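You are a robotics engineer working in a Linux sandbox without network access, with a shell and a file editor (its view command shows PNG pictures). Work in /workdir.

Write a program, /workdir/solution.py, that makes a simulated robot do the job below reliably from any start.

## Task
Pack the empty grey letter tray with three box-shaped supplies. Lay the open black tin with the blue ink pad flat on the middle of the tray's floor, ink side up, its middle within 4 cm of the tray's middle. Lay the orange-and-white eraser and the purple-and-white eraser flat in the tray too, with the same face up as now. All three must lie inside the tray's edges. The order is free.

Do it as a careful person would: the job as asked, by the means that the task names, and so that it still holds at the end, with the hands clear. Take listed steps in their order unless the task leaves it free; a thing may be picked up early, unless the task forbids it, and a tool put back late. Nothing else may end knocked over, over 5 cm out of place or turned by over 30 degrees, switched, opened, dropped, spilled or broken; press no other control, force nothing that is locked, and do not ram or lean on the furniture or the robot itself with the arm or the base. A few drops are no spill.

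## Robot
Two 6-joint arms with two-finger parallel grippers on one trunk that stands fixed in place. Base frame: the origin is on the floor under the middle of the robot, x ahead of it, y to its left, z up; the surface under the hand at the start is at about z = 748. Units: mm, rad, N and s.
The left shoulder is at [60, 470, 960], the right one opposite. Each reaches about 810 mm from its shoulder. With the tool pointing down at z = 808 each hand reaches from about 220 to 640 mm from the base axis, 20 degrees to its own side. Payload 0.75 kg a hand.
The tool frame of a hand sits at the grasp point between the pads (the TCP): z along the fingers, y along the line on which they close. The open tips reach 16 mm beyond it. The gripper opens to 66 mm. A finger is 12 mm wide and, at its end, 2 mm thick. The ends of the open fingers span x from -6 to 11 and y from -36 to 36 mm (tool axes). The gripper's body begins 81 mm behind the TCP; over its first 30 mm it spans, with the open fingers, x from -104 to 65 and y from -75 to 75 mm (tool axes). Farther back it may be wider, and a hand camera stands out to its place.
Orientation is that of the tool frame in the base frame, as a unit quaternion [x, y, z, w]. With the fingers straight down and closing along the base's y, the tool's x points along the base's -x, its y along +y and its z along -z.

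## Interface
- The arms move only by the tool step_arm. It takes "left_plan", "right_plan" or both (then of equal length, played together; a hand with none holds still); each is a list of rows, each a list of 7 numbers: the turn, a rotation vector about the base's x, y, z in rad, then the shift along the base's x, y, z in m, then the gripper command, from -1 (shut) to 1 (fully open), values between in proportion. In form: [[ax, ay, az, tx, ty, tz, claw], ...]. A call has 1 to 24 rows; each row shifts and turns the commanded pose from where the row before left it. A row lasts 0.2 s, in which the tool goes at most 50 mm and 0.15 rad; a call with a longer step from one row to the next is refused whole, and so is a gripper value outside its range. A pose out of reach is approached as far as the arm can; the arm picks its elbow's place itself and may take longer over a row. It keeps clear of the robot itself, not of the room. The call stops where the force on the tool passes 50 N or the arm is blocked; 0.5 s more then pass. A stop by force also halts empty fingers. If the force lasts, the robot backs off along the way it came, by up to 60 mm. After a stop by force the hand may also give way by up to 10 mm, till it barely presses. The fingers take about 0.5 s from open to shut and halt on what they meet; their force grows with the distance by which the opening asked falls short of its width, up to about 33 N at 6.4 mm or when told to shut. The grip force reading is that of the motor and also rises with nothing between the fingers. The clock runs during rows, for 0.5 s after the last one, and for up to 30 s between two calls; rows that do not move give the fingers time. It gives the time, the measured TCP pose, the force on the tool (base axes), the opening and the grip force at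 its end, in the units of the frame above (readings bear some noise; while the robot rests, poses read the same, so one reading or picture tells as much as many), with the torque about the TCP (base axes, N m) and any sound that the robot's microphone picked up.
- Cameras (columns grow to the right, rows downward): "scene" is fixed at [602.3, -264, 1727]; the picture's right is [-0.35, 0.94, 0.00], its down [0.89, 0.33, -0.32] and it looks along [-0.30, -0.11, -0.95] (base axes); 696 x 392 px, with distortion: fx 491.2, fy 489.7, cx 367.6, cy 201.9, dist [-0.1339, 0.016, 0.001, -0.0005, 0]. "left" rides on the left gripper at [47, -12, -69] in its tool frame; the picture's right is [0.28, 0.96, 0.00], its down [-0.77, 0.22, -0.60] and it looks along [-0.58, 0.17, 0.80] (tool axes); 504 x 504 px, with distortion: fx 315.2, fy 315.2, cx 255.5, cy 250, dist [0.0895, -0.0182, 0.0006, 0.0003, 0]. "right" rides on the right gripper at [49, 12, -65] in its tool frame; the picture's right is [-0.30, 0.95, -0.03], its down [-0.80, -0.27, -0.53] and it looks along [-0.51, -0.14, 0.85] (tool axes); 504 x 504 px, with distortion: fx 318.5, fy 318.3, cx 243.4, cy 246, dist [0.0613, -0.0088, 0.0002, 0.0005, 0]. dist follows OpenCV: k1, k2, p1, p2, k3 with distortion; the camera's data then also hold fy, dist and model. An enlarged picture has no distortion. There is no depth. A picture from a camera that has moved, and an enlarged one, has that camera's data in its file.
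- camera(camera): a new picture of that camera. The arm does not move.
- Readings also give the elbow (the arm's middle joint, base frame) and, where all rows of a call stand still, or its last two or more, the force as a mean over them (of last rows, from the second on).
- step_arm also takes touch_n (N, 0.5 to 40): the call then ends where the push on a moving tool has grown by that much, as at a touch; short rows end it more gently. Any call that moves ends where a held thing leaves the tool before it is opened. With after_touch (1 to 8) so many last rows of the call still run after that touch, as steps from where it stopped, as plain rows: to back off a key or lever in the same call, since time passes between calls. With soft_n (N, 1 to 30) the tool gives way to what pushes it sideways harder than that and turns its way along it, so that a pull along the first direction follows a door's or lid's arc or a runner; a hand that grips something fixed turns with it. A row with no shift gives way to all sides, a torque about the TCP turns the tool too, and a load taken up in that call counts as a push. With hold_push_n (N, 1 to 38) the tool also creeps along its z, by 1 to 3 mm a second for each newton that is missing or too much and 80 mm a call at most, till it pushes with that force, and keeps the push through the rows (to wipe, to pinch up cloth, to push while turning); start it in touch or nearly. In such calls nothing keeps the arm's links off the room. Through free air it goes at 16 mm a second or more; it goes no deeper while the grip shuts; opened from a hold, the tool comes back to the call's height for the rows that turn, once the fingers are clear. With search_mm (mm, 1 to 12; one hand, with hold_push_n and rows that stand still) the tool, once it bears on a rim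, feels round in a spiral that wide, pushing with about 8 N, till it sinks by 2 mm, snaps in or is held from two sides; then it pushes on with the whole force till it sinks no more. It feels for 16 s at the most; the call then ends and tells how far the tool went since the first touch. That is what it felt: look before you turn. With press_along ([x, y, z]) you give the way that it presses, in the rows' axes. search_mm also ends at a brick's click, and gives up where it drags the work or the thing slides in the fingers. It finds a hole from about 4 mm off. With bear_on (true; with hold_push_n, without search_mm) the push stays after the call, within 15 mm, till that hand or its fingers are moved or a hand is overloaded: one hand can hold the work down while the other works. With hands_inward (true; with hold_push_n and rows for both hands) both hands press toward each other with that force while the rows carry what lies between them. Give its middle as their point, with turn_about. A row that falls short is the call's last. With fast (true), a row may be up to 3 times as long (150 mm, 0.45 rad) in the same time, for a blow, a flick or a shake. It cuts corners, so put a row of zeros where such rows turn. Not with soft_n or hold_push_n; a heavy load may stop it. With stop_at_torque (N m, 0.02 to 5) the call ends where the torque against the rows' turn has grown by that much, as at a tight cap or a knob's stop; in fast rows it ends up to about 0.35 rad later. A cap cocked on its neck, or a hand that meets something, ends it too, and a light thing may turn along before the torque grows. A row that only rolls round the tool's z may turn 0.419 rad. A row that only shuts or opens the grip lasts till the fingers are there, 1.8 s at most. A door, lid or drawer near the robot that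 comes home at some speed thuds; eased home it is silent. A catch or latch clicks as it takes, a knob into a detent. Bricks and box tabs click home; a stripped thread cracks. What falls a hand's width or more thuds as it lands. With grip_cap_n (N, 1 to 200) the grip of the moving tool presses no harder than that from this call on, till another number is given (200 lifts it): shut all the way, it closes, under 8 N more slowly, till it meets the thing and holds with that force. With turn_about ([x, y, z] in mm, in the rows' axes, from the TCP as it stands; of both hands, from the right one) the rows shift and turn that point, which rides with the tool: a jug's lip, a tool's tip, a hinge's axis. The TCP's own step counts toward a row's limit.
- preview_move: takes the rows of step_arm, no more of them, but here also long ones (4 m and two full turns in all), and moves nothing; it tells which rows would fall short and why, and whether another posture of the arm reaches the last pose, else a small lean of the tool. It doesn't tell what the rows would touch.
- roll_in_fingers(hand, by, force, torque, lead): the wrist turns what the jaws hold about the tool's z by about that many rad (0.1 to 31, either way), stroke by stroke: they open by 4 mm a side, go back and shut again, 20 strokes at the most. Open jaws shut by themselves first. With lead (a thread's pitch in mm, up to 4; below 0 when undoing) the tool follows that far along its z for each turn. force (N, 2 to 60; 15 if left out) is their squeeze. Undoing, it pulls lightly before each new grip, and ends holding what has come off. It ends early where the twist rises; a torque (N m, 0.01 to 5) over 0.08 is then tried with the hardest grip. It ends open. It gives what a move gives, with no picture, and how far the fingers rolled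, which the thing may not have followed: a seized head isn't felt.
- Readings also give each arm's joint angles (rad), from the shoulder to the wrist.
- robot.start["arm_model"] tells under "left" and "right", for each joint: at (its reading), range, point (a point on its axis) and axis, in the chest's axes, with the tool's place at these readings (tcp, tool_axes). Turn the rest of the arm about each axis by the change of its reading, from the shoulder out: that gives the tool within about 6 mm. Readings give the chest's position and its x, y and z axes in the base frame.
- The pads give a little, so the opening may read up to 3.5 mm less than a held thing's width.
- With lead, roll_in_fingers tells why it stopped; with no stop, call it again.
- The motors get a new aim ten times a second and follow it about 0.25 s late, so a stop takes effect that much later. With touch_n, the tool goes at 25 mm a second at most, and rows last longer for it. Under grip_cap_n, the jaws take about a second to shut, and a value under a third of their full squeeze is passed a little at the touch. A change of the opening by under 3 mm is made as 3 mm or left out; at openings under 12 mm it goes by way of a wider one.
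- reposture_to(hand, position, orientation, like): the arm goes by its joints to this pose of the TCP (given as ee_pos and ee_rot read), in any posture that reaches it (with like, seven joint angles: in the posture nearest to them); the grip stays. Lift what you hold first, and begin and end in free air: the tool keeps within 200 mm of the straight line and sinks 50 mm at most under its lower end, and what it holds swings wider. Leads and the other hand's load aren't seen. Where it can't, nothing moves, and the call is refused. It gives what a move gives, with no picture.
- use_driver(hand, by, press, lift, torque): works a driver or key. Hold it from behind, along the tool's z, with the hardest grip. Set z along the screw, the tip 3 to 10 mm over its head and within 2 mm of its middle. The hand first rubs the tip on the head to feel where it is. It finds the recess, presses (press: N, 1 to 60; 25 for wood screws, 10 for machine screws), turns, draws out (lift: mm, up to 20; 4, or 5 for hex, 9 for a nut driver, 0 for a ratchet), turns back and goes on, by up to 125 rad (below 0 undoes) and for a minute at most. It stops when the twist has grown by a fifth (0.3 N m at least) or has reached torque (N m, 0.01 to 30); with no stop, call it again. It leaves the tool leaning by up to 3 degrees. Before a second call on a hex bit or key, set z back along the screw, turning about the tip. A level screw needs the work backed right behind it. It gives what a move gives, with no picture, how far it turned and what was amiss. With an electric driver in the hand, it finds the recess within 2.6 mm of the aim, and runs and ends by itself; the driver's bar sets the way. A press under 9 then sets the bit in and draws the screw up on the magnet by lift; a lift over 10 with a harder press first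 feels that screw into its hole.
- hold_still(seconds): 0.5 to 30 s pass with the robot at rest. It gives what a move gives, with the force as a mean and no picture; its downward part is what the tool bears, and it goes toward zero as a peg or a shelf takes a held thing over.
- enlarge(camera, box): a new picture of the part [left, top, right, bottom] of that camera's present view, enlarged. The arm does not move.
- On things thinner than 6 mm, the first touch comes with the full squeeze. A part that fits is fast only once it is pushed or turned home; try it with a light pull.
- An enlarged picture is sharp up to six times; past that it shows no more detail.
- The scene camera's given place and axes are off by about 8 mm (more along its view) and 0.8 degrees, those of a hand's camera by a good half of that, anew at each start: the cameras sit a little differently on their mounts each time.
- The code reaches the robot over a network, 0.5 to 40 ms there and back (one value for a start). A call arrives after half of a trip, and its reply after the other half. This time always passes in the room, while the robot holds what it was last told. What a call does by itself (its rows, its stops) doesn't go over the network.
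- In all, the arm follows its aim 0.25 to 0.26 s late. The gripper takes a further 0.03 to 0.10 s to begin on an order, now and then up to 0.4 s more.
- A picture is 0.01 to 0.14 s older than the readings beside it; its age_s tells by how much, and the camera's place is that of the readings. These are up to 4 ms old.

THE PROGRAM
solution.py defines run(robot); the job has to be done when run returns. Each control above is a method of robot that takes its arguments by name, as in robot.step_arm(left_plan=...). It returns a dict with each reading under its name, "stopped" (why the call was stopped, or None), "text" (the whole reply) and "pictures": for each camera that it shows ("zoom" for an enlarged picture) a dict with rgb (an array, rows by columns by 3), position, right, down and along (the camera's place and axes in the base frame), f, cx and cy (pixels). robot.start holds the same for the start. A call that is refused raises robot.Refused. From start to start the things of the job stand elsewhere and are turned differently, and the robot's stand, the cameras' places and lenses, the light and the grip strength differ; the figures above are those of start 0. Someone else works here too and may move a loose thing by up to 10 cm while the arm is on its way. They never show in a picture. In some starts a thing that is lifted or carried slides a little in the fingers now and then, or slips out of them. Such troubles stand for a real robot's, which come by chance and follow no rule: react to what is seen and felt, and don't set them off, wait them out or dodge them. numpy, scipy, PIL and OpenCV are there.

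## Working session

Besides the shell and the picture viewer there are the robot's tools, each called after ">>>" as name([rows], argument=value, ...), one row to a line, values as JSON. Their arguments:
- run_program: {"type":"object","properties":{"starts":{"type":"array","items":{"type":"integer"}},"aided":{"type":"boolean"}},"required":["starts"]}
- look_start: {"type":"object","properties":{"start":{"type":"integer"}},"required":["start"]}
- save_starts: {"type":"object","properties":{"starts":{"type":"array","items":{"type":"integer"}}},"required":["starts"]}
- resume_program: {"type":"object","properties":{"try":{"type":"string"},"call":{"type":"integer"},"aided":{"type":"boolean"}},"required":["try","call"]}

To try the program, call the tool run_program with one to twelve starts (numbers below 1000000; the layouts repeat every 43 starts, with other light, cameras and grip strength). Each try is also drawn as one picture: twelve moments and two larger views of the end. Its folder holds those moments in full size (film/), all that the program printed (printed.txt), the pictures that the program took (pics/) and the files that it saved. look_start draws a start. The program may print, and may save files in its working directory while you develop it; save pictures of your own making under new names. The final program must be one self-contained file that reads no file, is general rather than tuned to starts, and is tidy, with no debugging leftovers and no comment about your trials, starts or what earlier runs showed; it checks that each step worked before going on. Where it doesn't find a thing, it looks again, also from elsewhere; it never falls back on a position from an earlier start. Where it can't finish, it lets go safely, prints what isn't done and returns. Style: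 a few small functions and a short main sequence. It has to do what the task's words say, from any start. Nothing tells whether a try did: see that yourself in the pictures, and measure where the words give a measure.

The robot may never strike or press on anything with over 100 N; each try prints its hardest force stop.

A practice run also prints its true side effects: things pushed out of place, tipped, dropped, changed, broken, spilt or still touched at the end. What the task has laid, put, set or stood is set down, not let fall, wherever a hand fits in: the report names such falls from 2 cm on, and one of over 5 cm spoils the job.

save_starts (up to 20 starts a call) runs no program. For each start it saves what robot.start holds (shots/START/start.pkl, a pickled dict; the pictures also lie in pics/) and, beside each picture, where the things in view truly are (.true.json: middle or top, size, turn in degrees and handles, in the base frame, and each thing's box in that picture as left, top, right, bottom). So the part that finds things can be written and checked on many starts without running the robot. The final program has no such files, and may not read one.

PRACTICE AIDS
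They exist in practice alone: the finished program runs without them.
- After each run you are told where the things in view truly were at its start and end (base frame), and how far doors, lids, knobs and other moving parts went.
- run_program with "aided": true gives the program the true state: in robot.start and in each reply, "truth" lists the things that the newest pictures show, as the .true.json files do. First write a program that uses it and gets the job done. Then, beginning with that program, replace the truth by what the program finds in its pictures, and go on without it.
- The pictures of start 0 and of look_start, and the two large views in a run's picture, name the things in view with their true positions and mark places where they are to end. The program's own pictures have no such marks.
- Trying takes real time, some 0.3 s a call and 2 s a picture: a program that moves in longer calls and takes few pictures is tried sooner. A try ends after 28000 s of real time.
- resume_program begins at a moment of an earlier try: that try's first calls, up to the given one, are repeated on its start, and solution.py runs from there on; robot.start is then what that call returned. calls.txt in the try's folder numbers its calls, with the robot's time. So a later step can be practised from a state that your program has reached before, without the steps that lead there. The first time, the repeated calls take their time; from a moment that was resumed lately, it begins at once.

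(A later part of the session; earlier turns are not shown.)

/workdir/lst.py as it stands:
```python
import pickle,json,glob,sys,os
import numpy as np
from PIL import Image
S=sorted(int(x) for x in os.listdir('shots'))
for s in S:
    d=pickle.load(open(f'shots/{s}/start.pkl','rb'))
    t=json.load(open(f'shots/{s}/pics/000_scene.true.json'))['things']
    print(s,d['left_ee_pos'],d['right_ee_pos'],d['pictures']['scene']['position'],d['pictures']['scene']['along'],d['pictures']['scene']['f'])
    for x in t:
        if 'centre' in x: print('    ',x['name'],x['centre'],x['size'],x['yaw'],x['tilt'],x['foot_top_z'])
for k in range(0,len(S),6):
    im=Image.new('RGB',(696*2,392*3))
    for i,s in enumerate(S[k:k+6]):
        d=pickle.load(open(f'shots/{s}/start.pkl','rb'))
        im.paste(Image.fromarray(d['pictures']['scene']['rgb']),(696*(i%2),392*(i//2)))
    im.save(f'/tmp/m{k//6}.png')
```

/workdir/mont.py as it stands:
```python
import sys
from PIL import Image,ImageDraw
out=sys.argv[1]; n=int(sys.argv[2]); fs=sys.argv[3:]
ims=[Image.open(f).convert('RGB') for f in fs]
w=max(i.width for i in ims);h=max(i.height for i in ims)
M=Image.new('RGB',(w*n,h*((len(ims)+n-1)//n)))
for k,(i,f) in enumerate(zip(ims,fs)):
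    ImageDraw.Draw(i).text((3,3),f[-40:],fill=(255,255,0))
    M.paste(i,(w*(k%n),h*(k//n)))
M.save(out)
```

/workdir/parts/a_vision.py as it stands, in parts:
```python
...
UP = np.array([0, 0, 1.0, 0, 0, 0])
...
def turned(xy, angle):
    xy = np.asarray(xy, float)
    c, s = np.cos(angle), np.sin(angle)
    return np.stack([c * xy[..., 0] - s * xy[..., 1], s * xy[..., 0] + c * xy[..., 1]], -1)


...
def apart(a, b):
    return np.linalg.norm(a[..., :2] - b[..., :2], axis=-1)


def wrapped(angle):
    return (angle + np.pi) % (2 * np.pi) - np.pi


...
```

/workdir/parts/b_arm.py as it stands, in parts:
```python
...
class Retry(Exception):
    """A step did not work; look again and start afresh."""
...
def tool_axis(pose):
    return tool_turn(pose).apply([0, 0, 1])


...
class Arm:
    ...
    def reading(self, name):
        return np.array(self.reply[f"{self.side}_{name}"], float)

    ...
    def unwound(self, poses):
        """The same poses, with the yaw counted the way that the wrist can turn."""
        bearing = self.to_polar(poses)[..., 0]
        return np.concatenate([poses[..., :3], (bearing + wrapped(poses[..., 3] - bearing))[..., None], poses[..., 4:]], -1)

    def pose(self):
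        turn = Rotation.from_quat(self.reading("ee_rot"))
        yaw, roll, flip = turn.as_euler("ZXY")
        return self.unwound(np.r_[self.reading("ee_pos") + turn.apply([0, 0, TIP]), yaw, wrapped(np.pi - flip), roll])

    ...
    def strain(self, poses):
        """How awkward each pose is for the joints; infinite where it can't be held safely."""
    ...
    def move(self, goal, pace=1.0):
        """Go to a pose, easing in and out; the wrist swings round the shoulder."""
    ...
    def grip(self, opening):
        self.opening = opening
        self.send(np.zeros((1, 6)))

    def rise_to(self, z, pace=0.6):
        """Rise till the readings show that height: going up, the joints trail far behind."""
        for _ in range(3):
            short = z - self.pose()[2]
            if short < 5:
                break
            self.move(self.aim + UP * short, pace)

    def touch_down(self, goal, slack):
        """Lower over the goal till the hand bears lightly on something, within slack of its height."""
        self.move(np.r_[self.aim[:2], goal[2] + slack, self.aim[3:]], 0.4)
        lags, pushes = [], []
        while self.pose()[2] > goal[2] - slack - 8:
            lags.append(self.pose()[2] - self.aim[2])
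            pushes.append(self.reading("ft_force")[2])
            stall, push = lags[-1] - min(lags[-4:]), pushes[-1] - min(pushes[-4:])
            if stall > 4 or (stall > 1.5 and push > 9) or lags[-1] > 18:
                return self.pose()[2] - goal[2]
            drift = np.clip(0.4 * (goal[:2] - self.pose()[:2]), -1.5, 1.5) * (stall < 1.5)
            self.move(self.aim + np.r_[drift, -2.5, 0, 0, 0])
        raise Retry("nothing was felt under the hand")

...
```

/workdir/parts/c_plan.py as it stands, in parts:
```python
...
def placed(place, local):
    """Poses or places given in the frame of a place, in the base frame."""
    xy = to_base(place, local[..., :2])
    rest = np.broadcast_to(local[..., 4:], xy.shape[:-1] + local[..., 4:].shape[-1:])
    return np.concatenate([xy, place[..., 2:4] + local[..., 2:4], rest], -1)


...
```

```bash
cd /workdir && mkdir -p exps && cat > exps/pinch.py <<'EOF'

np.set_printoptions(suppress=True, precision=1, linewidth=200)
def run(robot):
    arm = Arm(robot, 'right')
    def tin(tag=''):
        T=[t for t in robot.camera(camera='right')['truth'] if t['name']=='ink pad']
        if not T: T=[t for t in robot.camera(camera='scene')['truth'] if t['name']=='ink pad']
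        t=T[0]
        pl=np.array([*t['centre'][:2],t['foot_top_z'][0],np.radians(t['yaw'])]); p=arm.pose()
        print('   ',tag,'w',arm.reading('gripper_width'),'g',arm.reading('grip_force'),'tip in tin',turned(p[:2]-pl[:2],-pl[3]),f"{p[2]-t['centre'][2]+8.2:.1f}",'tilt',t['tilt'],'foot',t['foot_top_z'][0],'Fz',arm.reading('ft_force')[2], 't',arm.reply['clock'])
        return pl
    def raw(rows,**k):
        g=arm.opening/33-1
        arm.reply=robot.step_arm(right_plan=[[*map(float,r),g] for r in rows],**k)
        if arm.reply['stopped']:
            arm.aim=arm.pose(); raise Retry(arm.reply['stopped'])
    t=[t for t in robot.start['truth'] if t['name']=='ink pad'][0]
    home=np.array([*t['centre'][:2],t['foot_top_z'][0],np.radians(t['yaw'])]); desk=home[2]; pl=home.copy()
    H=(0,-3,13.5,0); S=(54,24,3,np.pi/2); F=(0,71,3,0)
    V=[('hinge',H,0,200),('hinge',H,0,12),('side',S,0,200),('far',F,0,200),('side',S,25,200),('far',F,25,200),('hinge',H,25,200),('hinge',H,25,12),('side',S,25,15),('hinge',H,12,200)]
    for name,g,pitch,cap in V:
        print(name,'pitch',pitch,'cap',cap)
        try:
            def goal_of(pl):
                c=[arm.unwound(placed(pl,np.array([s*g[0],g[1],g[2]+5*np.sin(np.radians(pitch)),g[3]+f,np.radians(q*pitch),0]))) for f in (0,np.pi) for s in (1,-1) for q in (1,-1)]
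                return c[int(np.argmin(arm.strain(np.array(c))+[0.01*i+max(0,260-(p[:3]-110*tool_axis(p))[0])*.1 for i,p in enumerate(c)]))]
            goal=goal_of(pl)
            arm.opening=26
            arm.move(goal+UP*90)
            pl=tin('before'); goal=goal_of(pl)
            arm.move(goal+UP*30,.5)
            arm.move(arm.aim+np.r_[goal[:2]-arm.pose()[:2],-3,0,0,0])
            h=arm.touch_down(goal,8)
            print('    touch',round(h,1),'lag',round(arm.pose()[2]-arm.aim[2],1),arm.reading('ft_force'))
            arm.move(arm.aim+UP*3)
            arm.opening=0
            raw(np.zeros((1,6)),grip_cap_n=cap)
            tin('shut')
            arm.move(arm.aim-UP*6)
            tin('pressed')
            arm.rise_to(goal[2]+24,.3)
            tin('lifted')
            for d in (1,-1,1,-1):
                arm.move(arm.aim+np.array([d*25,-d*25,0,d*.3,0,0]),.8)
            arm.reply=robot.hold_still(seconds=12)
            tin('waited')
            for a in (.02,.04):
                raw([[0,0,0,a,0,0],[0,0,0,-a,0,0],[0,0,0,0,-a,0],[0,0,0,0,a,0],[0,0,0,0,0,a/2],[0,0,0,0,0,-a/2]]*4)
                tin(f'shaken {a}')
            arm.touch_down(goal,14)
        except Retry as e:
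            print('    FAIL',e)
        try:
            arm.opening=26; raw(np.zeros((1,6)),grip_cap_n=200)
            arm.rise_to(desk+90)
        except Retry as e: print('    FAIL2',e)
        pl=tin('after')
EOF
cat > bx.sh <<'EOF'
#!/bin/bash
cd /workdir; cat parts/a_vision.py parts/b_arm.py parts/c_plan.py exps/$1.py > solution.py
EOF
chmod +x bx.sh; ./bx.sh pinch; python lst.py | grep -A4 -E '^(13|11|14|16|17|1) ' | cut -c1-110 | grep -v eraser
```

```text
1 [286.5, 47.3, 1052.3] [328.4, -259.6, 1086.8] [ 686.  -445.7 2061. ] [-0.2438  0.2566 -0.9353] 497.5
     ink pad [412.0, -400.0, 758.0] [110.0, 144.0, 16.0] -143.0 0 [750.0, 767.0]
     out tray [366.0, -71.0, 783.0] [255.0, 345.0, 65.0] 1.0 0 [750.0, 815.0]
--
11 [352.2, 36.5, 963.7] [337.8, -247.6, 1093.4] [ 266.  -313.5 1883. ] [ 0.0284  0.2056 -0.9782] 422.8
     ink pad [486.0, -450.0, 757.0] [110.0, 144.0, 16.0] 99.0 0 [749.0, 765.0]
     out tray [429.0, -70.0, 781.0] [255.0, 345.0, 65.0] -77.0 0 [749.0, 814.0]
--
13 [351.0, 47.1, 1002.1] [305.2, -180.0, 1081.3] [ 505.1 -323.3 1820.2] [-0.0237  0.1701 -0.9851] 368.4
     ink pad [580.0, -470.0, 768.0] [110.0, 144.0, 16.0] 61.0 0 [760.0, 776.0]
     out tray [435.0, -81.0, 792.0] [255.0, 345.0, 65.0] 94.0 0 [760.0, 825.0]
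14 [267.9, 112.1, 1075.8] [366.5, -201.4, 1012.8] [ 579.9  -80.5 1816.7] [-0.1704  0.0532 -0.9839] 389.0
     ink pad [573.0, -324.0, 760.0] [110.0, 144.0, 16.0] -60.0 0 [752.0, 768.0]
     out tray [385.0, -20.0, 784.0] [255.0, 345.0, 65.0] -2.0 0 [752.0, 817.0]
--
16 [344.3, 85.0, 1034.8] [382.7, -237.5, 987.6] [ 407.4  103.2 1783.8] [-0.0878 -0.1971 -0.9764] 394.8
     ink pad [317.0, -318.0, 757.0] [110.0, 144.0, 16.0] 66.0 0 [749.0, 765.0]
     out tray [384.0, 33.0, 781.0] [255.0, 345.0, 65.0] -175.0 0 [749.0, 814.0]
17 [343.9, 86.6, 1016.3] [365.4, -323.3, 1004.7] [ 559.5  -31.  1787.1] [-2.361e-01  7.000e-04 -9.717e-01] 463
     ink pad [399.0, -326.0, 757.0] [110.0, 144.0, 16.0] 170.0 0 [749.0, 765.0]
     out tray [469.0, -68.0, 782.0] [255.0, 345.0, 65.0] -91.0 0 [749.0, 814.0]
```

>>> run_program(starts=[1,44,9], aided=true)

```text
start 1: the program ran to its end; ended at 212 s after 212 calls; force stops 0; side effects: ink pad is still touched; picture: runs/011_start1/film.png
truly, at the start (base frame, mm): ink pad middle [412.0, -400.0, 758.0], turned -143.0 degrees; out tray top [366.0, -71.0, 754.0], turned 1.0 degrees; eraser middle [591.0, -344.0, 756.0], turned 174.0 degrees; eraser middle [490.0, 166.0, 756.0], turned -34.0 degrees; out tray middle [366.0, -71.0, 783.0], turned 1.0 degrees
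truly, at the end (base frame, mm): ink pad middle [372.0, -451.0, 1104.0], turned 121.0 degrees; out tray top [366.0, -71.0, 754.0], turned 1.0 degrees; eraser middle [591.0, -344.0, 756.0], turned 174.0 degrees; eraser middle [490.0, 166.0, 756.0], turned -34.0 degrees; out tray middle [366.0, -71.0, 783.0], turned 1.0 degrees
 13.6 tilt 1 foot 771.0 Fz -11.5 t 14.0
    waited w 2.2 g 24.9 tip in tin [ 0.9 -0.9] 13.5 tilt 1 foot 774.0 Fz -6.2 t 31.8
    shaken 0.02 w 2.2 g 24.8 tip in tin [ 1.2 -0.8] 14.2 tilt 0 foot 780.0 Fz -3.1 t 37.1
    shaken 0.04 w 2.2 g 24.6 tip in tin [ 1.6 -1.1] 13.4 tilt 0 foot 785.0 Fz 3.3 t 42.5
    after w 26.2 g 0.1 tip in tin [ 1.  11.5] 13.0 tilt 2 foot 825.0 Fz -11.5 t 53.0
hinge pitch 0 cap 12
    before w 26.2 g 0.1 tip in tin [ 0.8 12.2] 12.8 tilt 2 foot 903.0 Fz -10.9 t 53.9
    FAIL nothing was felt under the hand
    after w 26.2 g 0.1 tip in tin [ 0.4 12.9] 13.2 tilt 1 foot 887.0 Fz 7.1 t 66.0
side pitch 0 cap 200
    before w 26.2 g 0.1 tip in tin [-2.2 10. ] 13.7 tilt 3 foot 956.0 Fz -8.6 t 70.2
    FAIL nothing was felt under the hand
    after w 26.2 g 0.0 tip in tin [ 0.  12.7] 11.9 tilt 1 foot 929.0 Fz 7.3 t 88.5
far pitch 0 cap 200
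    before w 26.2 g 0.0 tip in tin [ 0.3 13. ] 12.3 tilt 2 foot 999.0 Fz -10.5 t 89.9
    FAIL nothing was felt under the hand
    after w 26.2 g 0.0 tip in tin [ 0.2 12.7] 13.4 tilt 1 foot 971.0 Fz 7.3 t 102.3
side pitch 25 cap 200
    before w 26.2 g 0.2 tip in tin [-3.  11.8] 12.8 tilt 27 foot 1023.0 Fz -9.5 t 106.4
    FAIL nothing was felt under the hand
    after w 26.2 g 0.2 tip in tin [-3.  12.8] 13.5 tilt 25 foot 973.0 Fz 6.7 t 125.5
far pitch 25 cap 200
    before w 26.2 g 0.2 tip in tin [-2.4 11.5] 13.9 tilt 27 foot 1025.0 Fz -9.7 t 126.5
    FAIL nothing was felt under the hand
    after w 26.2 g 0.1 tip in tin [-1.1 11.9] 14.3 tilt 25 foot 976.0 Fz 7.0 t 138.9
hinge pitch 25 cap 200
    before w 26.2 g 0.0 tip in tin [-2.2 11.4] 13.6 tilt 26 foot 1038.0 Fz -9.9 t 139.8
    FAIL nothing was felt under the hand
    after w 26.2 g 0.0 tip in tin [-1.8 11.9] 13.3 tilt 26 foot 997.0 Fz 6.1 t 151.1
hinge pitch 25 cap 12
    before w 26.2 g 0.2 tip in tin [-2.3 12.1] 13.3 tilt 26 foot 1064.0 Fz -9.5 t 152.1
    FAIL nothing was felt under the hand
    after w 26.2 g 0.1 tip in tin [3.  8.7] 12.5 tilt 26 foot 1023.0 Fz 4.9 t 177.5
side pitch 25 cap 15
    before w 26.2 g 0.0 tip in tin [-1.7 11.9] 14.6 tilt 24 foot 1081.0 Fz -12.6 t 182.0
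    FAIL nothing was felt under the hand
    after w 26.2 g 0.1 tip in tin [ 0.4 11. ] 14.2 tilt 23 foot 1031.0 Fz 7.2 t 200.5
hinge pitch 12 cap 200
    before w 26.2 g 0.0 tip in tin [-1.7 10.9] 13.1 tilt 13 foot 1111.0 Fz -15.2 t 202.5
    FAIL nothing was felt under the hand
    after w 26.2 g 0.0 tip in tin [-2.3 11. ] 12.8 tilt 14 foot 1082.0 Fz 9.6 t 211.7

start 44: the program ran to its end; ended at 481 s after 371 calls; force stops 0; side effects: none; picture: runs/011_start44/film.png
truly, at the start (base frame, mm): ink pad middle [412.0, -399.0, 758.0], turned -143.0 degrees; out tray top [366.0, -71.0, 754.0], turned 1.0 degrees; eraser middle [591.0, -344.0, 756.0], turned 174.0 degrees; eraser middle [490.0, 167.0, 756.0], turned -34.0 degrees; out tray middle [366.0, -71.0, 783.0], turned 1.0 degrees
truly, at the end (base frame, mm): ink pad middle [451.0, -398.0, 759.0], turned 170.0 degrees; out tray top [366.0, -71.0, 754.0], turned 1.0 degrees; eraser middle [591.0, -344.0, 756.0], turned 174.0 degrees; eraser middle [490.0, 167.0, 756.0], turned -34.0 degrees; out tray middle [366.0, -71.0, 783.0], turned 1.0 degrees; keyboard middle [617.0, -730.0, 763.0], turned -109.0 degrees
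    lifted w 2.1 g 22.2 tip in tin [-1.1  0.2] 15.9 tilt 3 foot 767.0 Fz -9.0 t 306.4
    waited w 2.1 g 22.3 tip in tin [-1.   0.5] 16.6 tilt 3 foot 767.0 Fz -7.3 t 324.3
    shaken 0.02 w 2.1 g 22.0 tip in tin [-1.  -0.1] 16.6 tilt 3 foot 771.0 Fz -4.2 t 329.7
    FAIL stopped in row 24 (right hand): the held thing left the tool; the commanded pose is now the measured one
    after w 25.9 g 0.0 tip in tin [  8.  -24.7] 87.7 tilt 0 foot 751.0 Fz -10.1 t 338.1
hinge pitch 25 cap 12
    before w 25.9 g 0.1 tip in tin [ 2.5 -5.1] 95.5 tilt 0 foot 751.0 Fz -4.6 t 338.9
    touch -0.2 lag 11.8 [-2.5 -1.4 13.4]
    shut w 15.1 g 10.8 tip in tin [ 0.3 -5.3] 16.4 tilt 0 foot 750.0 Fz 12.1 t 354.1
    pressed w 15.1 g 11.4 tip in tin [ 0.1 -5.3] 16.3 tilt 0 foot 750.0 Fz 17.8 t 354.9
    lifted w 0.0 g 17.1 tip in tin [7.  0.5] 36.6 tilt 0 foot 751.0 Fz -7.6 t 357.3
    waited w 0.0 g 17.6 tip in tin [3.3 1. ] 37.6 tilt 0 foot 751.0 Fz -7.6 t 375.4
    shaken 0.02 w 0.0 g 16.9 tip in tin [3.6 1. ] 43.4 tilt 0 foot 751.0 Fz -2.5 t 380.8
    shaken 0.04 w 0.0 g 17.1 tip in tin [4.  0.4] 46.8 tilt 0 foot 751.0 Fz 1.1 t 386.2
    after w 25.9 g 0.0 tip in tin [3.9 6.3] 87.5 tilt 0 foot 751.0 Fz -8.8 t 396.6
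side pitch 25 cap 15
    before w 25.9 g 0.0 tip in tin [-52.8  21.9] 85.6 tilt 0 foot 751.0 Fz -3.5 t 400.6
    touch -1.6 lag 10.4 [-13.9   0.8  13.2]
    shut w 12.2 g 12.5 tip in tin [-47.8  23.5] 3.6 tilt 0 foot 751.0 Fz 12.0 t 415.9
    pressed w 12.0 g 11.6 tip in tin [-47.5  23.7] 3.7 tilt 0 foot 751.0 Fz 16.5 t 416.6
    FAIL stopped in row 2 (right hand): the held thing left the tool; the commanded pose is now the measured one
    after w 25.9 g 0.0 tip in tin [-45.5  23.3] 88.1 tilt 0 foot 751.0 Fz -9.3 t 423.0
hinge pitch 12 cap 200
    before w 25.9 g 0.0 tip in tin [ 0.1 -1. ] 98.6 tilt 0 foot 751.0 Fz -2.3 t 426.7
    touch -0.7 lag 11.3 [-14.1  -2.7  13.3]
    shut w 2.1 g 21.8 tip in tin [0.7 0.3] 14.6 tilt 0 foot 751.0 Fz 10.4 t 437.4
    pressed w 2.1 g 21.7 tip in tin [1.  0.2] 14.2 tilt 0 foot 751.0 Fz 21.7 t 438.1
    lifted w 2.1 g 22.5 tip in tin [ 0.6 -0.3] 14.7 tilt 2 foot 769.0 Fz -9.9 t 440.1
    waited w 2.1 g 21.8 tip in tin [ 1.1 -0.2] 14.8 tilt 2 foot 772.0 Fz -5.8 t 458.0
    shaken 0.02 w 2.1 g 22.5 tip in tin [1.2 0.5] 14.8 tilt 2 foot 776.0 Fz -2.8 t 463.4
    shaken 0.04 w 2.1 g 22.5 tip in tin [ 0.9 -0. ] 15.1 tilt 2 foot 780.0 Fz -0.9 t 468.7
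    after w 26.1 g 0.1 tip in tin [ 7.8 11.8] 88.6 tilt 0 foot 751.0 Fz -9.5 t 480.7

start 9: the program ran to its end; ended at 455 s after 339 calls; force stops 0; side effects: ink pad was let fall 3 cm into its place; picture: runs/011_start9/film.png
truly, at the start (base frame, mm): ink pad middle [438.0, -248.0, 754.0], turned -54.0 degrees; out tray top [521.0, 50.0, 750.0], turned -102.0 degrees; eraser middle [389.0, 270.0, 752.0], turned 95.0 degrees; eraser middle [612.0, -151.0, 752.0], turned 66.0 degrees; out tray middle [521.0, 50.0, 779.0], turned -102.0 degrees
truly, at the end (base frame, mm): ink pad middle [445.0, -329.0, 755.0], turned -54.0 degrees; out tray top [521.0, 50.0, 750.0], turned -102.0 degrees; eraser middle [389.0, 270.0, 752.0], turned 95.0 degrees; eraser middle [612.0, -151.0, 752.0], turned 66.0 degrees; out tray middle [521.0, 50.0, 779.0], turned -102.0 degrees
 -0.2] 14.6 tilt 1 foot 776.0 Fz -5.1 t 312.4
    FAIL stopped in row 14 (right hand): the held thing left the tool; the commanded pose is now the measured one
    after w 25.9 g 0.0 tip in tin [ 6.4 11.9] 86.0 tilt 0 foot 747.0 Fz -9.0 t 317.7
hinge pitch 25 cap 12
    before w 25.9 g 0.0 tip in tin [-0.5  0. ] 107.9 tilt 0 foot 747.0 Fz -3.1 t 318.5
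    touch 27.3 lag 19.3 [3.5 1.3 6.5]
    shut w 0.0 g 2.3 tip in tin [-0.9 -5.5] 42.3 tilt 0 foot 747.0 Fz 3.4 t 324.3
    pressed w 0.0 g 1.8 tip in tin [ 0.2 -4.1] 39.1 tilt 0 foot 747.0 Fz 5.2 t 325.1
    lifted w 0.0 g 1.8 tip in tin [ 0.2 -4.1] 39.1 tilt 0 foot 747.0 Fz 5.2 t 325.1
    waited w 0.0 g 2.3 tip in tin [-1.7 -9.5] 24.1 tilt 0 foot 747.0 Fz -8.8 t 343.0
    shaken 0.02 w 0.0 g 2.1 tip in tin [-2.  -9.2] 28.0 tilt 0 foot 747.0 Fz -3.5 t 348.4
    shaken 0.04 w 0.0 g 2.4 tip in tin [ -1.4 -10.8] 32.5 tilt 0 foot 747.0 Fz 0.6 t 353.8
    after w 25.9 g 0.1 tip in tin [-4.2 -9.4] 88.5 tilt 0 foot 747.0 Fz -9.3 t 358.1
side pitch 25 cap 15
    before w 25.9 g 0.0 tip in tin [53.3 25.6] 108.2 tilt 0 foot 747.0 Fz -0.1 t 362.0
    touch 13.8 lag 18.3 [3.3 2.1 5.2]
    shut w 0.0 g 10.2 tip in tin [55.3 23.3] 18.3 tilt 0 foot 747.0 Fz 3.8 t 371.3
    pressed w 0.0 g 9.1 tip in tin [55.2 23.8] 15.8 tilt 0 foot 747.0 Fz 4.6 t 372.1
    lifted w 0.0 g 9.1 tip in tin [52.1 14.4] 28.1 tilt 0 foot 747.0 Fz -9.4 t 374.4
    waited w 0.0 g 9.4 tip in tin [53.7 15.9] 31.1 tilt 0 foot 747.0 Fz -6.3 t 392.3
    shaken 0.02 w 0.0 g 9.2 tip in tin [53.3 13.6] 33.5 tilt 0 foot 747.0 Fz -3.0 t 397.7
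    shaken 0.04 w 0.0 g 8.9 tip in tin [53.7 18.1] 39.1 tilt 0 foot 747.0 Fz -1.2 t 403.1
    after w 25.9 g 0.0 tip in tin [51.5 17.4] 87.9 tilt 0 foot 747.0 Fz -8.0 t 411.8
hinge pitch 12 cap 200
    before w 25.9 g 0.1 tip in tin [-2.5 -0.6] 108.2 tilt 0 foot 747.0 Fz -4.3 t 415.7
    touch 27.2 lag 19.2 [2.4 1.5 5.7]
    shut w 0.0 g 26.0 tip in tin [ 0.  -3.5] 41.1 tilt 0 foot 747.0 Fz 2.0 t 420.5
    pressed w 0.0 g 25.6 tip in tin [ 0.2 -2.6] 38.8 tilt 0 foot 747.0 Fz 4.8 t 421.3
    lifted w 0.0 g 25.6 tip in tin [ 0.2 -2.6] 38.8 tilt 0 foot 747.0 Fz 4.8 t 421.3
    waited w 0.0 g 25.6 tip in tin [-2.1 -9.9] 21.7 tilt 0 foot 747.0 Fz -7.8 t 439.3
    shaken 0.02 w 0.0 g 25.5 tip in tin [ -1.6 -10.6] 26.4 tilt 0 foot 747.0 Fz -4.3 t 444.7
    shaken 0.04 w 0.0 g 26.3 tip in tin [ 0.7 -8.6] 31.8 tilt 0 foot 747.0 Fz 1.8 t 450.0
    after w 25.9 g 0.0 tip in tin [-1.6 -7.4] 89.1 tilt 0 foot 747.0 Fz -10.0 t 455.1
```

```bash
cd /workdir && head -10 runs/011_start1/printed.txt; for s in 44 9; do echo ==== $s; head -62 runs/011_start$s/printed.txt | grep -v -E 'before|pressed' | sed 's/tip in tin//; s/stopped in row//; s/; the commanded.*//' ; done; python mont.py /tmp/a.png 3 $(ls runs/011_start1/pics/*_right.png | sed -n '3p;8p;9p')
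```

```text
hinge pitch 0 cap 200
    before w 25.9 g 0.0 tip in tin [ 1.1 -2.7] 109.6 tilt 0 foot 750.0 Fz 6.6 t 2.3
    touch 0.7 lag 7.7 [-7.7 -1.7 16.7]
    shut w 2.2 g 25.2 tip in tin [ 1.6 -0.9] 13.9 tilt 0 foot 751.0 Fz 8.7 t 11.3
    pressed w 2.2 g 25.6 tip in tin [ 1.  -1.3] 13.4 tilt 0 foot 751.0 Fz 19.3 t 12.1
    lifted w 2.2 g 25.6 tip in tin [ 1.1 -0.3] 13.6 tilt 1 foot 771.0 Fz -11.5 t 14.0
    waited w 2.2 g 24.9 tip in tin [ 0.9 -0.9] 13.5 tilt 1 foot 774.0 Fz -6.2 t 31.8
    shaken 0.02 w 2.2 g 24.8 tip in tin [ 1.2 -0.8] 14.2 tilt 0 foot 780.0 Fz -3.1 t 37.1
    shaken 0.04 w 2.2 g 24.6 tip in tin [ 1.6 -1.1] 13.4 tilt 0 foot 785.0 Fz 3.3 t 42.5
    after w 26.2 g 0.1 tip in tin [ 1.  11.5] 13.0 tilt 2 foot 825.0 Fz -11.5 t 53.0
==== 44
hinge pitch 0 cap 200
    touch 0.9 lag 7.9 [-5.9  0.4 17.8]
    shut w 8.2 g 22.2  [ 0.6 -3. ] 14.6 tilt 0 foot 750.0 Fz 8.3 t 15.7
    lifted w 2.2 g 22.0  [ 0.8 -0.2] 14.4 tilt 1 foot 769.0 Fz -12.0 t 18.4
    FAIL  3 (right hand): the held thing left the tool
    after w 25.9 g 0.1  [-4.4 18.1] 90.8 tilt 0 foot 751.0 Fz -10.2 t 22.7
hinge pitch 0 cap 12
    touch 0.1 lag 7.1 [-11.1  -3.4  14.6]
    shut w 17.6 g 10.5  [ 1.9 -7.8] 13.9 tilt 0 foot 751.0 Fz 7.5 t 37.7
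    lifted w 0.0 g 2.3  [ 6.6 -2.2] 36.7 tilt 0 foot 751.0 Fz -10.7 t 41.4
    waited w 0.0 g 2.3  [0.6 1. ] 42.1 tilt 0 foot 751.0 Fz -5.1 t 59.5
    shaken 0.02 w 0.0 g 2.2  [3.3 1.4] 44.1 tilt 0 foot 751.0 Fz -1.0 t 64.8
    shaken 0.04 w 0.0 g 2.6  [-0.5 -0.2] 49.6 tilt 0 foot 751.0 Fz 2.1 t 70.2
    after w 25.9 g 0.1  [ 5.6 10.8] 88.6 tilt 0 foot 751.0 Fz -10.3 t 80.9
side pitch 0 cap 200
    touch 0.8 lag 10.3 [-5.  -1.2 19.4]
    shut w 2.4 g 22.0  [53.7 25.1] 5.0 tilt 0 foot 750.0 Fz 11.0 t 97.0
    lifted w 2.2 g 22.1  [54. 25.] 6.5 tilt 3 foot 766.0 Fz -11.7 t 99.6
    waited w 2.2 g 22.1  [54.2 25.9] 7.7 tilt 3 foot 768.0 Fz -7.9 t 117.6
    shaken 0.02 w 2.2 g 22.3  [54.2 26. ] 7.8 tilt 3 foot 774.0 Fz -0.5 t 123.0
    shaken 0.04 w 2.2 g 21.9  [54.3 25.3] 7.8 tilt 4 foot 777.0 Fz 5.5 t 128.3
    after w 26.2 g 0.0  [68.4 24. ] 89.6 tilt 0 foot 751.0 Fz -11.6 t 139.0
far pitch 0 cap 200
    touch 0.8 lag 10.3 [-8.2  0.4 17.6]
    shut w 2.9 g 21.4  [ 1.1 70.8] 4.0 tilt 0 foot 750.0 Fz 9.0 t 155.1
    lifted w 2.2 g 22.4  [ 1.5 71. ] 4.7 tilt 2 foot 769.0 Fz -11.9 t 157.7
    waited w 2.2 g 21.7  [ 1.2 70.4] 11.5 tilt 5 foot 759.0 Fz -7.0 t 175.7
    shaken 0.02 w 2.2 g 21.9  [ 1.7 70.3] 12.0 tilt 5 foot 765.0 Fz -1.8 t 181.0
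    FAIL  19 (right hand): the held thing left the tool
    after w 25.9 g 0.0  [ 1.6 63.3] 89.4 tilt 0 foot 751.0 Fz -10.5 t 188.3
side pitch 25 cap 200
    touch -0.2 lag 9.3 [-12.6  -0.5  14.8]
    shut w 2.2 g 22.1  [55.2 23.1] 5.3 tilt 0 foot 751.0 Fz 8.4 t 202.4
    lifted w 2.1 g 22.5  [55.5 23.7] 9.2 tilt 4 foot 769.0 Fz -10.5 t 205.1
    waited w 2.1 g 22.0  [55.3 23.2] 11.5 tilt 6 foot 762.0 Fz -7.7 t 223.0
    shaken 0.02 w 2.1 g 21.4  [55.7 23. ] 11.4 tilt 6 foot 768.0 Fz -1.4 t 228.4
    shaken 0.04 w 2.2 g 22.1  [54.8 23.9] 11.4 tilt 5 foot 774.0 Fz 5.4 t 233.8
    after w 26.1 g 0.1  [69.2 22.1] 86.6 tilt 0 foot 751.0 Fz -10.4 t 245.1
far pitch 25 cap 200
    touch 0.8 lag 10.3 [-16.6   0.2  15.9]
    shut w 2.2 g 22.3  [ 0.5 72.1] 6.3 tilt 0 foot 751.0 Fz 12.0 t 259.1
    lifted w 2.1 g 22.2  [ 0.1 72.2] 9.9 tilt 4 foot 765.0 Fz -9.7 t 262.6
    waited w 2.2 g 22.4  [ 0.6 71.8] 17.4 tilt 8 foot 756.0 Fz -8.0 t 280.5
    shaken 0.02 w 2.2 g 21.5  [ 0.1 70.2] 23.4 tilt 11 foot 751.0 Fz -4.4 t 285.8
    FAIL  22 (right hand): the held thing left the tool
    after w 25.9 g 0.1  [19.4 81.6] 89.4 tilt 0 foot 751.0 Fz -8.5 t 293.4
hinge pitch 25 cap 200
    touch -0.1 lag 6.9 [4.1 0.1 9.5]
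    shut w 2.2 g 21.9  [-0.5  0.1] 15.6 tilt 0 foot 751.0 Fz 9.8 t 303.7
==== 9
hinge pitch 0 cap 200
    touch 1.2 lag 13.2 [ 3.6  3.1 17.9]
    shut w 2.2 g 32.9  [0.2 0.2] 14.9 tilt 0 foot 746.0 Fz 11.0 t 15.5
    lifted w 2.2 g 33.2  [0.1 0.4] 14.2 tilt 1 foot 766.0 Fz -10.6 t 18.9
    waited w 2.2 g 32.9  [ 0.5 -0.3] 14.4 tilt 1 foot 772.0 Fz -6.9 t 36.9
    shaken 0.02 w 2.2 g 33.4  [0.7 0.4] 14.5 tilt 1 foot 775.0 Fz -4.6 t 42.3
    FAIL  12 (right hand): the held thing left the tool
    after w 25.9 g 0.1  [-17.5   4.3] 88.9 tilt 0 foot 747.0 Fz -9.2 t 48.2
hinge pitch 0 cap 12
    touch -0.1 lag 11.9 [-3.6 -2.  16.2]
    shut w 17.4 g 10.4  [ 0.3 -7. ] 13.8 tilt 0 foot 747.0 Fz 9.7 t 64.8
    lifted w 2.6 g 13.7  [0.3 0.1] 14.7 tilt 0 foot 765.0 Fz -11.1 t 68.8
    waited w 2.6 g 14.0  [0.  0.2] 14.9 tilt 1 foot 769.0 Fz -8.3 t 86.7
    FAIL  16 (right hand): the held thing left the tool
    after w 25.9 g 0.0  [ -0.5 -11.7] 89.4 tilt 0 foot 747.0 Fz -9.2 t 93.0
side pitch 0 cap 200
    touch 0.2 lag 12.2 [ 0.8  0.1 14.8]
    shut w 2.2 g 32.8  [51.9 25. ] 4.7 tilt 0 foot 746.0 Fz 10.0 t 108.3
    lifted w 2.2 g 32.5  [52.  23.5] 2.6 tilt 2 foot 766.0 Fz -9.7 t 111.9
    waited w 2.2 g 32.8  [51.4 24.7] 3.2 tilt 2 foot 768.0 Fz -8.0 t 129.8
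    shaken 0.02 w 2.2 g 32.6  [51.8 24.1] 3.5 tilt 2 foot 772.0 Fz -6.4 t 135.2
    shaken 0.04 w 2.2 g 32.7  [52.5 24.5] 3.2 tilt 1 foot 780.0 Fz -1.7 t 140.6
    after w 26.3 g 0.0  [57.1 21.9] 89.7 tilt 0 foot 747.0 Fz -9.1 t 150.9
far pitch 0 cap 200
    touch 0.5 lag 10.0 [-12.2  -6.6  13.9]
    shut w 2.2 g 32.9  [ 0.6 72. ] 4.6 tilt 0 foot 746.0 Fz 9.1 t 165.3
    lifted w 2.2 g 33.1  [-0.7 71.8] 1.1 tilt 2 foot 769.0 Fz -10.2 t 168.7
    waited w 2.2 g 33.2  [-0.1 72.1] 2.7 tilt 1 foot 773.0 Fz -8.4 t 186.7
    FAIL  17 (right hand): the held thing left the tool
    after w 25.9 g 0.1  [-4.7 69.6] 88.4 tilt 0 foot 747.0 Fz -8.6 t 193.7
side pitch 25 cap 200
    touch -2.9 lag 11.6 [-20.3  -7.2  12.2]
    shut w 2.2 g 32.9  [51.9 25.2] 3.8 tilt 0 foot 746.0 Fz 8.8 t 209.9
    lifted w 2.2 g 33.7  [51.4 24.1] 2.6 tilt 3 foot 771.0 Fz -9.6 t 213.3
    FAIL  4 (right hand): the held thing left the tool
    after w 25.9 g 0.0  [41.3 18.2] 89.1 tilt 0 foot 747.0 Fz -8.2 t 218.1
far pitch 25 cap 200
    touch -2.2 lag 9.8 [-18.4  -6.    8.3]
    shut w 2.2 g 33.0  [ 0.2 71.6] 4.0 tilt 0 foot 747.0 Fz 7.4 t 234.0
    lifted w 2.2 g 32.9  [-0.8 71.5] 1.7 tilt 3 foot 769.0 Fz -9.0 t 237.5
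    waited w 2.2 g 33.5  [-1. 72.] 2.0 tilt 3 foot 773.0 Fz -8.5 t 255.5
    shaken 0.02 w 2.2 g 32.9  [-0.5 72.1] 0.8 tilt 3 foot 776.0 Fz -6.3 t 260.9
    shaken 0.04 w 1.9 g 32.9  [-0.5 71.7] 6.9 tilt 0 foot 776.0 Fz -2.7 t 266.3
    FAIL  2 (right hand): the held thing left the tool
    after w 25.9 g 0.0  [-2.1 71.9] 88.0 tilt 0 foot 747.0 Fz -8.2 t 270.9
hinge pitch 25 cap 200
    touch -2.5 lag 14.5 [-11.4  -2.2  14.5]
    shut w 1.9 g 33.5  [-0.8 -0.5] 13.9 tilt 0 foot 747.0 Fz 11.4 t 286.3
```

View /tmp/a.png

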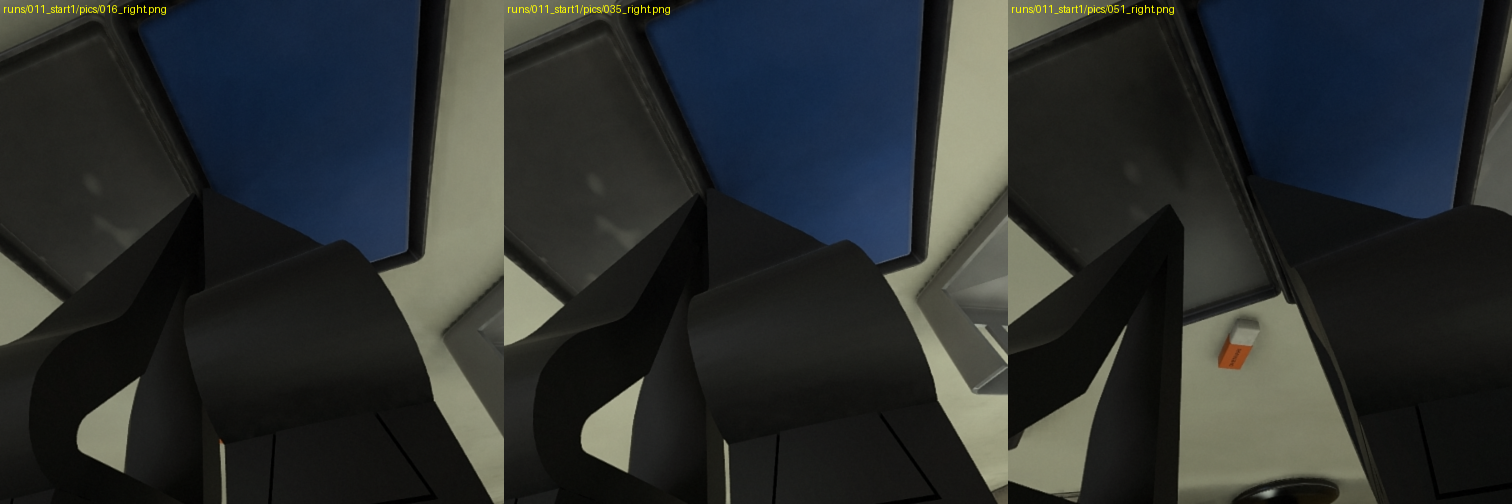

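```bash
cd /workdir && sed -i 's/ or lags\[-1\] > 18:/ or pushes[-1] > 28:/' parts/b_arm.py && cat > exps/pinch2.py <<'EOF'

np.set_printoptions(suppress=True, precision=1, linewidth=200)
def run(robot):
    arm = Arm(robot, 'right')
    out=open('log.txt','w')
    state={}
    def tin(tag='',name='ink pad'):
        T=[t for t in robot.camera(camera='right')['truth'] if t['name']==name]
        if not T: T=[t for t in robot.camera(camera='scene')['truth'] if t['name']==name]
        p=arm.pose()
        t=min(T,key=lambda t:apart(np.array(t['centre']),p))
        pl=np.array([*t['centre'][:2],t['foot_top_z'][0],np.radians(t['yaw'])])
        print('   ',tag,'w',arm.reading('gripper_width'),'g',arm.reading('grip_force'),turned(p[:2]-pl[:2],-pl[3]),f"{p[2]-t['centre'][2]+t['size'][2]/2:.1f}",f"dyaw {np.degrees(wrapped(p[3]-pl[3])):.0f}",'tilt',t['tilt'],'foot',t['foot_top_z'][0],'Fz',arm.reading('ft_force')[2], 't',arm.reply['clock'],file=out,flush=True)
        state.update(tilt=t['tilt'],g=arm.reading('grip_force'))
        return pl
    t=[t for t in robot.start['truth'] if t['name']=='ink pad'][0]
    home=np.array([*t['centre'][:2],t['foot_top_z'][0],np.radians(t['yaw'])]); desk=home[2]; pl=home.copy()
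    er=min([t for t in robot.start['truth'] if t['name']=='eraser'],key=lambda t:t['centre'][1])
    S=(54,20,3,np.pi/2)
    V=[('ink pad',S,0),('ink pad',S,18),('ink pad',S,32),('eraser',(0,0,0,0),12)]
    for name,g,pitch in V:
        print(name,'pitch',pitch,file=out); res='ok'; t0=None
        if name=='eraser': pl=np.array([*er['centre'][:2],desk,np.radians(er['yaw'])])
        try:
            def goal_of(pl):
                c=[arm.unwound(placed(pl,np.array([s*g[0],g[1],g[2]+5*np.sin(np.radians(pitch)),g[3]+f,np.radians(q*pitch),0]))) for f in (0,np.pi) for s in (1,-1) for q in (1,-1)]
                cost=arm.strain(np.array(c))+[0.01*i+max(0,260-(p[:3]-110*tool_axis(p))[0])*.1 for i,p in enumerate(c)]
                if not np.isfinite(cost.min()): raise Retry('unreachable')
                return c[int(np.argmin(cost))]
            goal=goal_of(pl)
            arm.opening=40
            arm.move(goal+UP*110)
            pl=tin('before',name); goal=goal_of(pl)
            arm.move(goal+UP*100)
            arm.move(goal+UP*30,.5)
            arm.move(arm.aim+np.r_[goal[:2]-arm.pose()[:2],-3,0,0,0])
            h=arm.touch_down(goal,8)
            print('    touch',round(h,1),'lag',round(arm.pose()[2]-arm.aim[2],1),arm.reading('ft_force'),file=out)
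            arm.move(arm.aim+UP*5)
            if name!='eraser':
                arm.grip(12); print('    w',arm.reading('gripper_width'),file=out)
                arm.move(arm.aim-UP*4)
            arm.grip(0)
            for _ in range(3):
                if arm.reading('gripper_width')<(3 if name!='eraser' else 24): break
                print('    w',arm.reading('gripper_width'),file=out)
                arm.move(arm.aim+UP*3)
            tin('shut',name); t0=arm.reply['clock']
            arm.rise_to(goal[2]+34,.5)
            tin('lifted',name)
            inward=(arm.shoulder[:2]-arm.aim[:2]); inward/=np.linalg.norm(inward)
            for k in range(2):
                for d in (1,-1,1,-1):
                    arm.move(arm.aim+d*np.array([*(40*inward+[0,-30]),40,.3,0,0]),.6)
                tin('moved',name)
            res=f"ok tilt {state['tilt']}"
            arm.touch_down(goal,14)
        except Retry as e:
            res=(res+' then ' if 'tilt' in res else '')+'FAIL '+str(e)[-75:-44]+(f" after {arm.reply['clock']-t0:.0f}s" if t0 else str(e))
        print(name,pitch,'grip',state.get('g'),res); print('  ->',res,file=out)
        try:
            arm.grip(40)
            arm.rise_to(desk+100)
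        except Retry as e: print('    FAIL2',e)
        pl=tin('after',name)
EOF
./bx.sh pinch2
```

```text
(no output)
```

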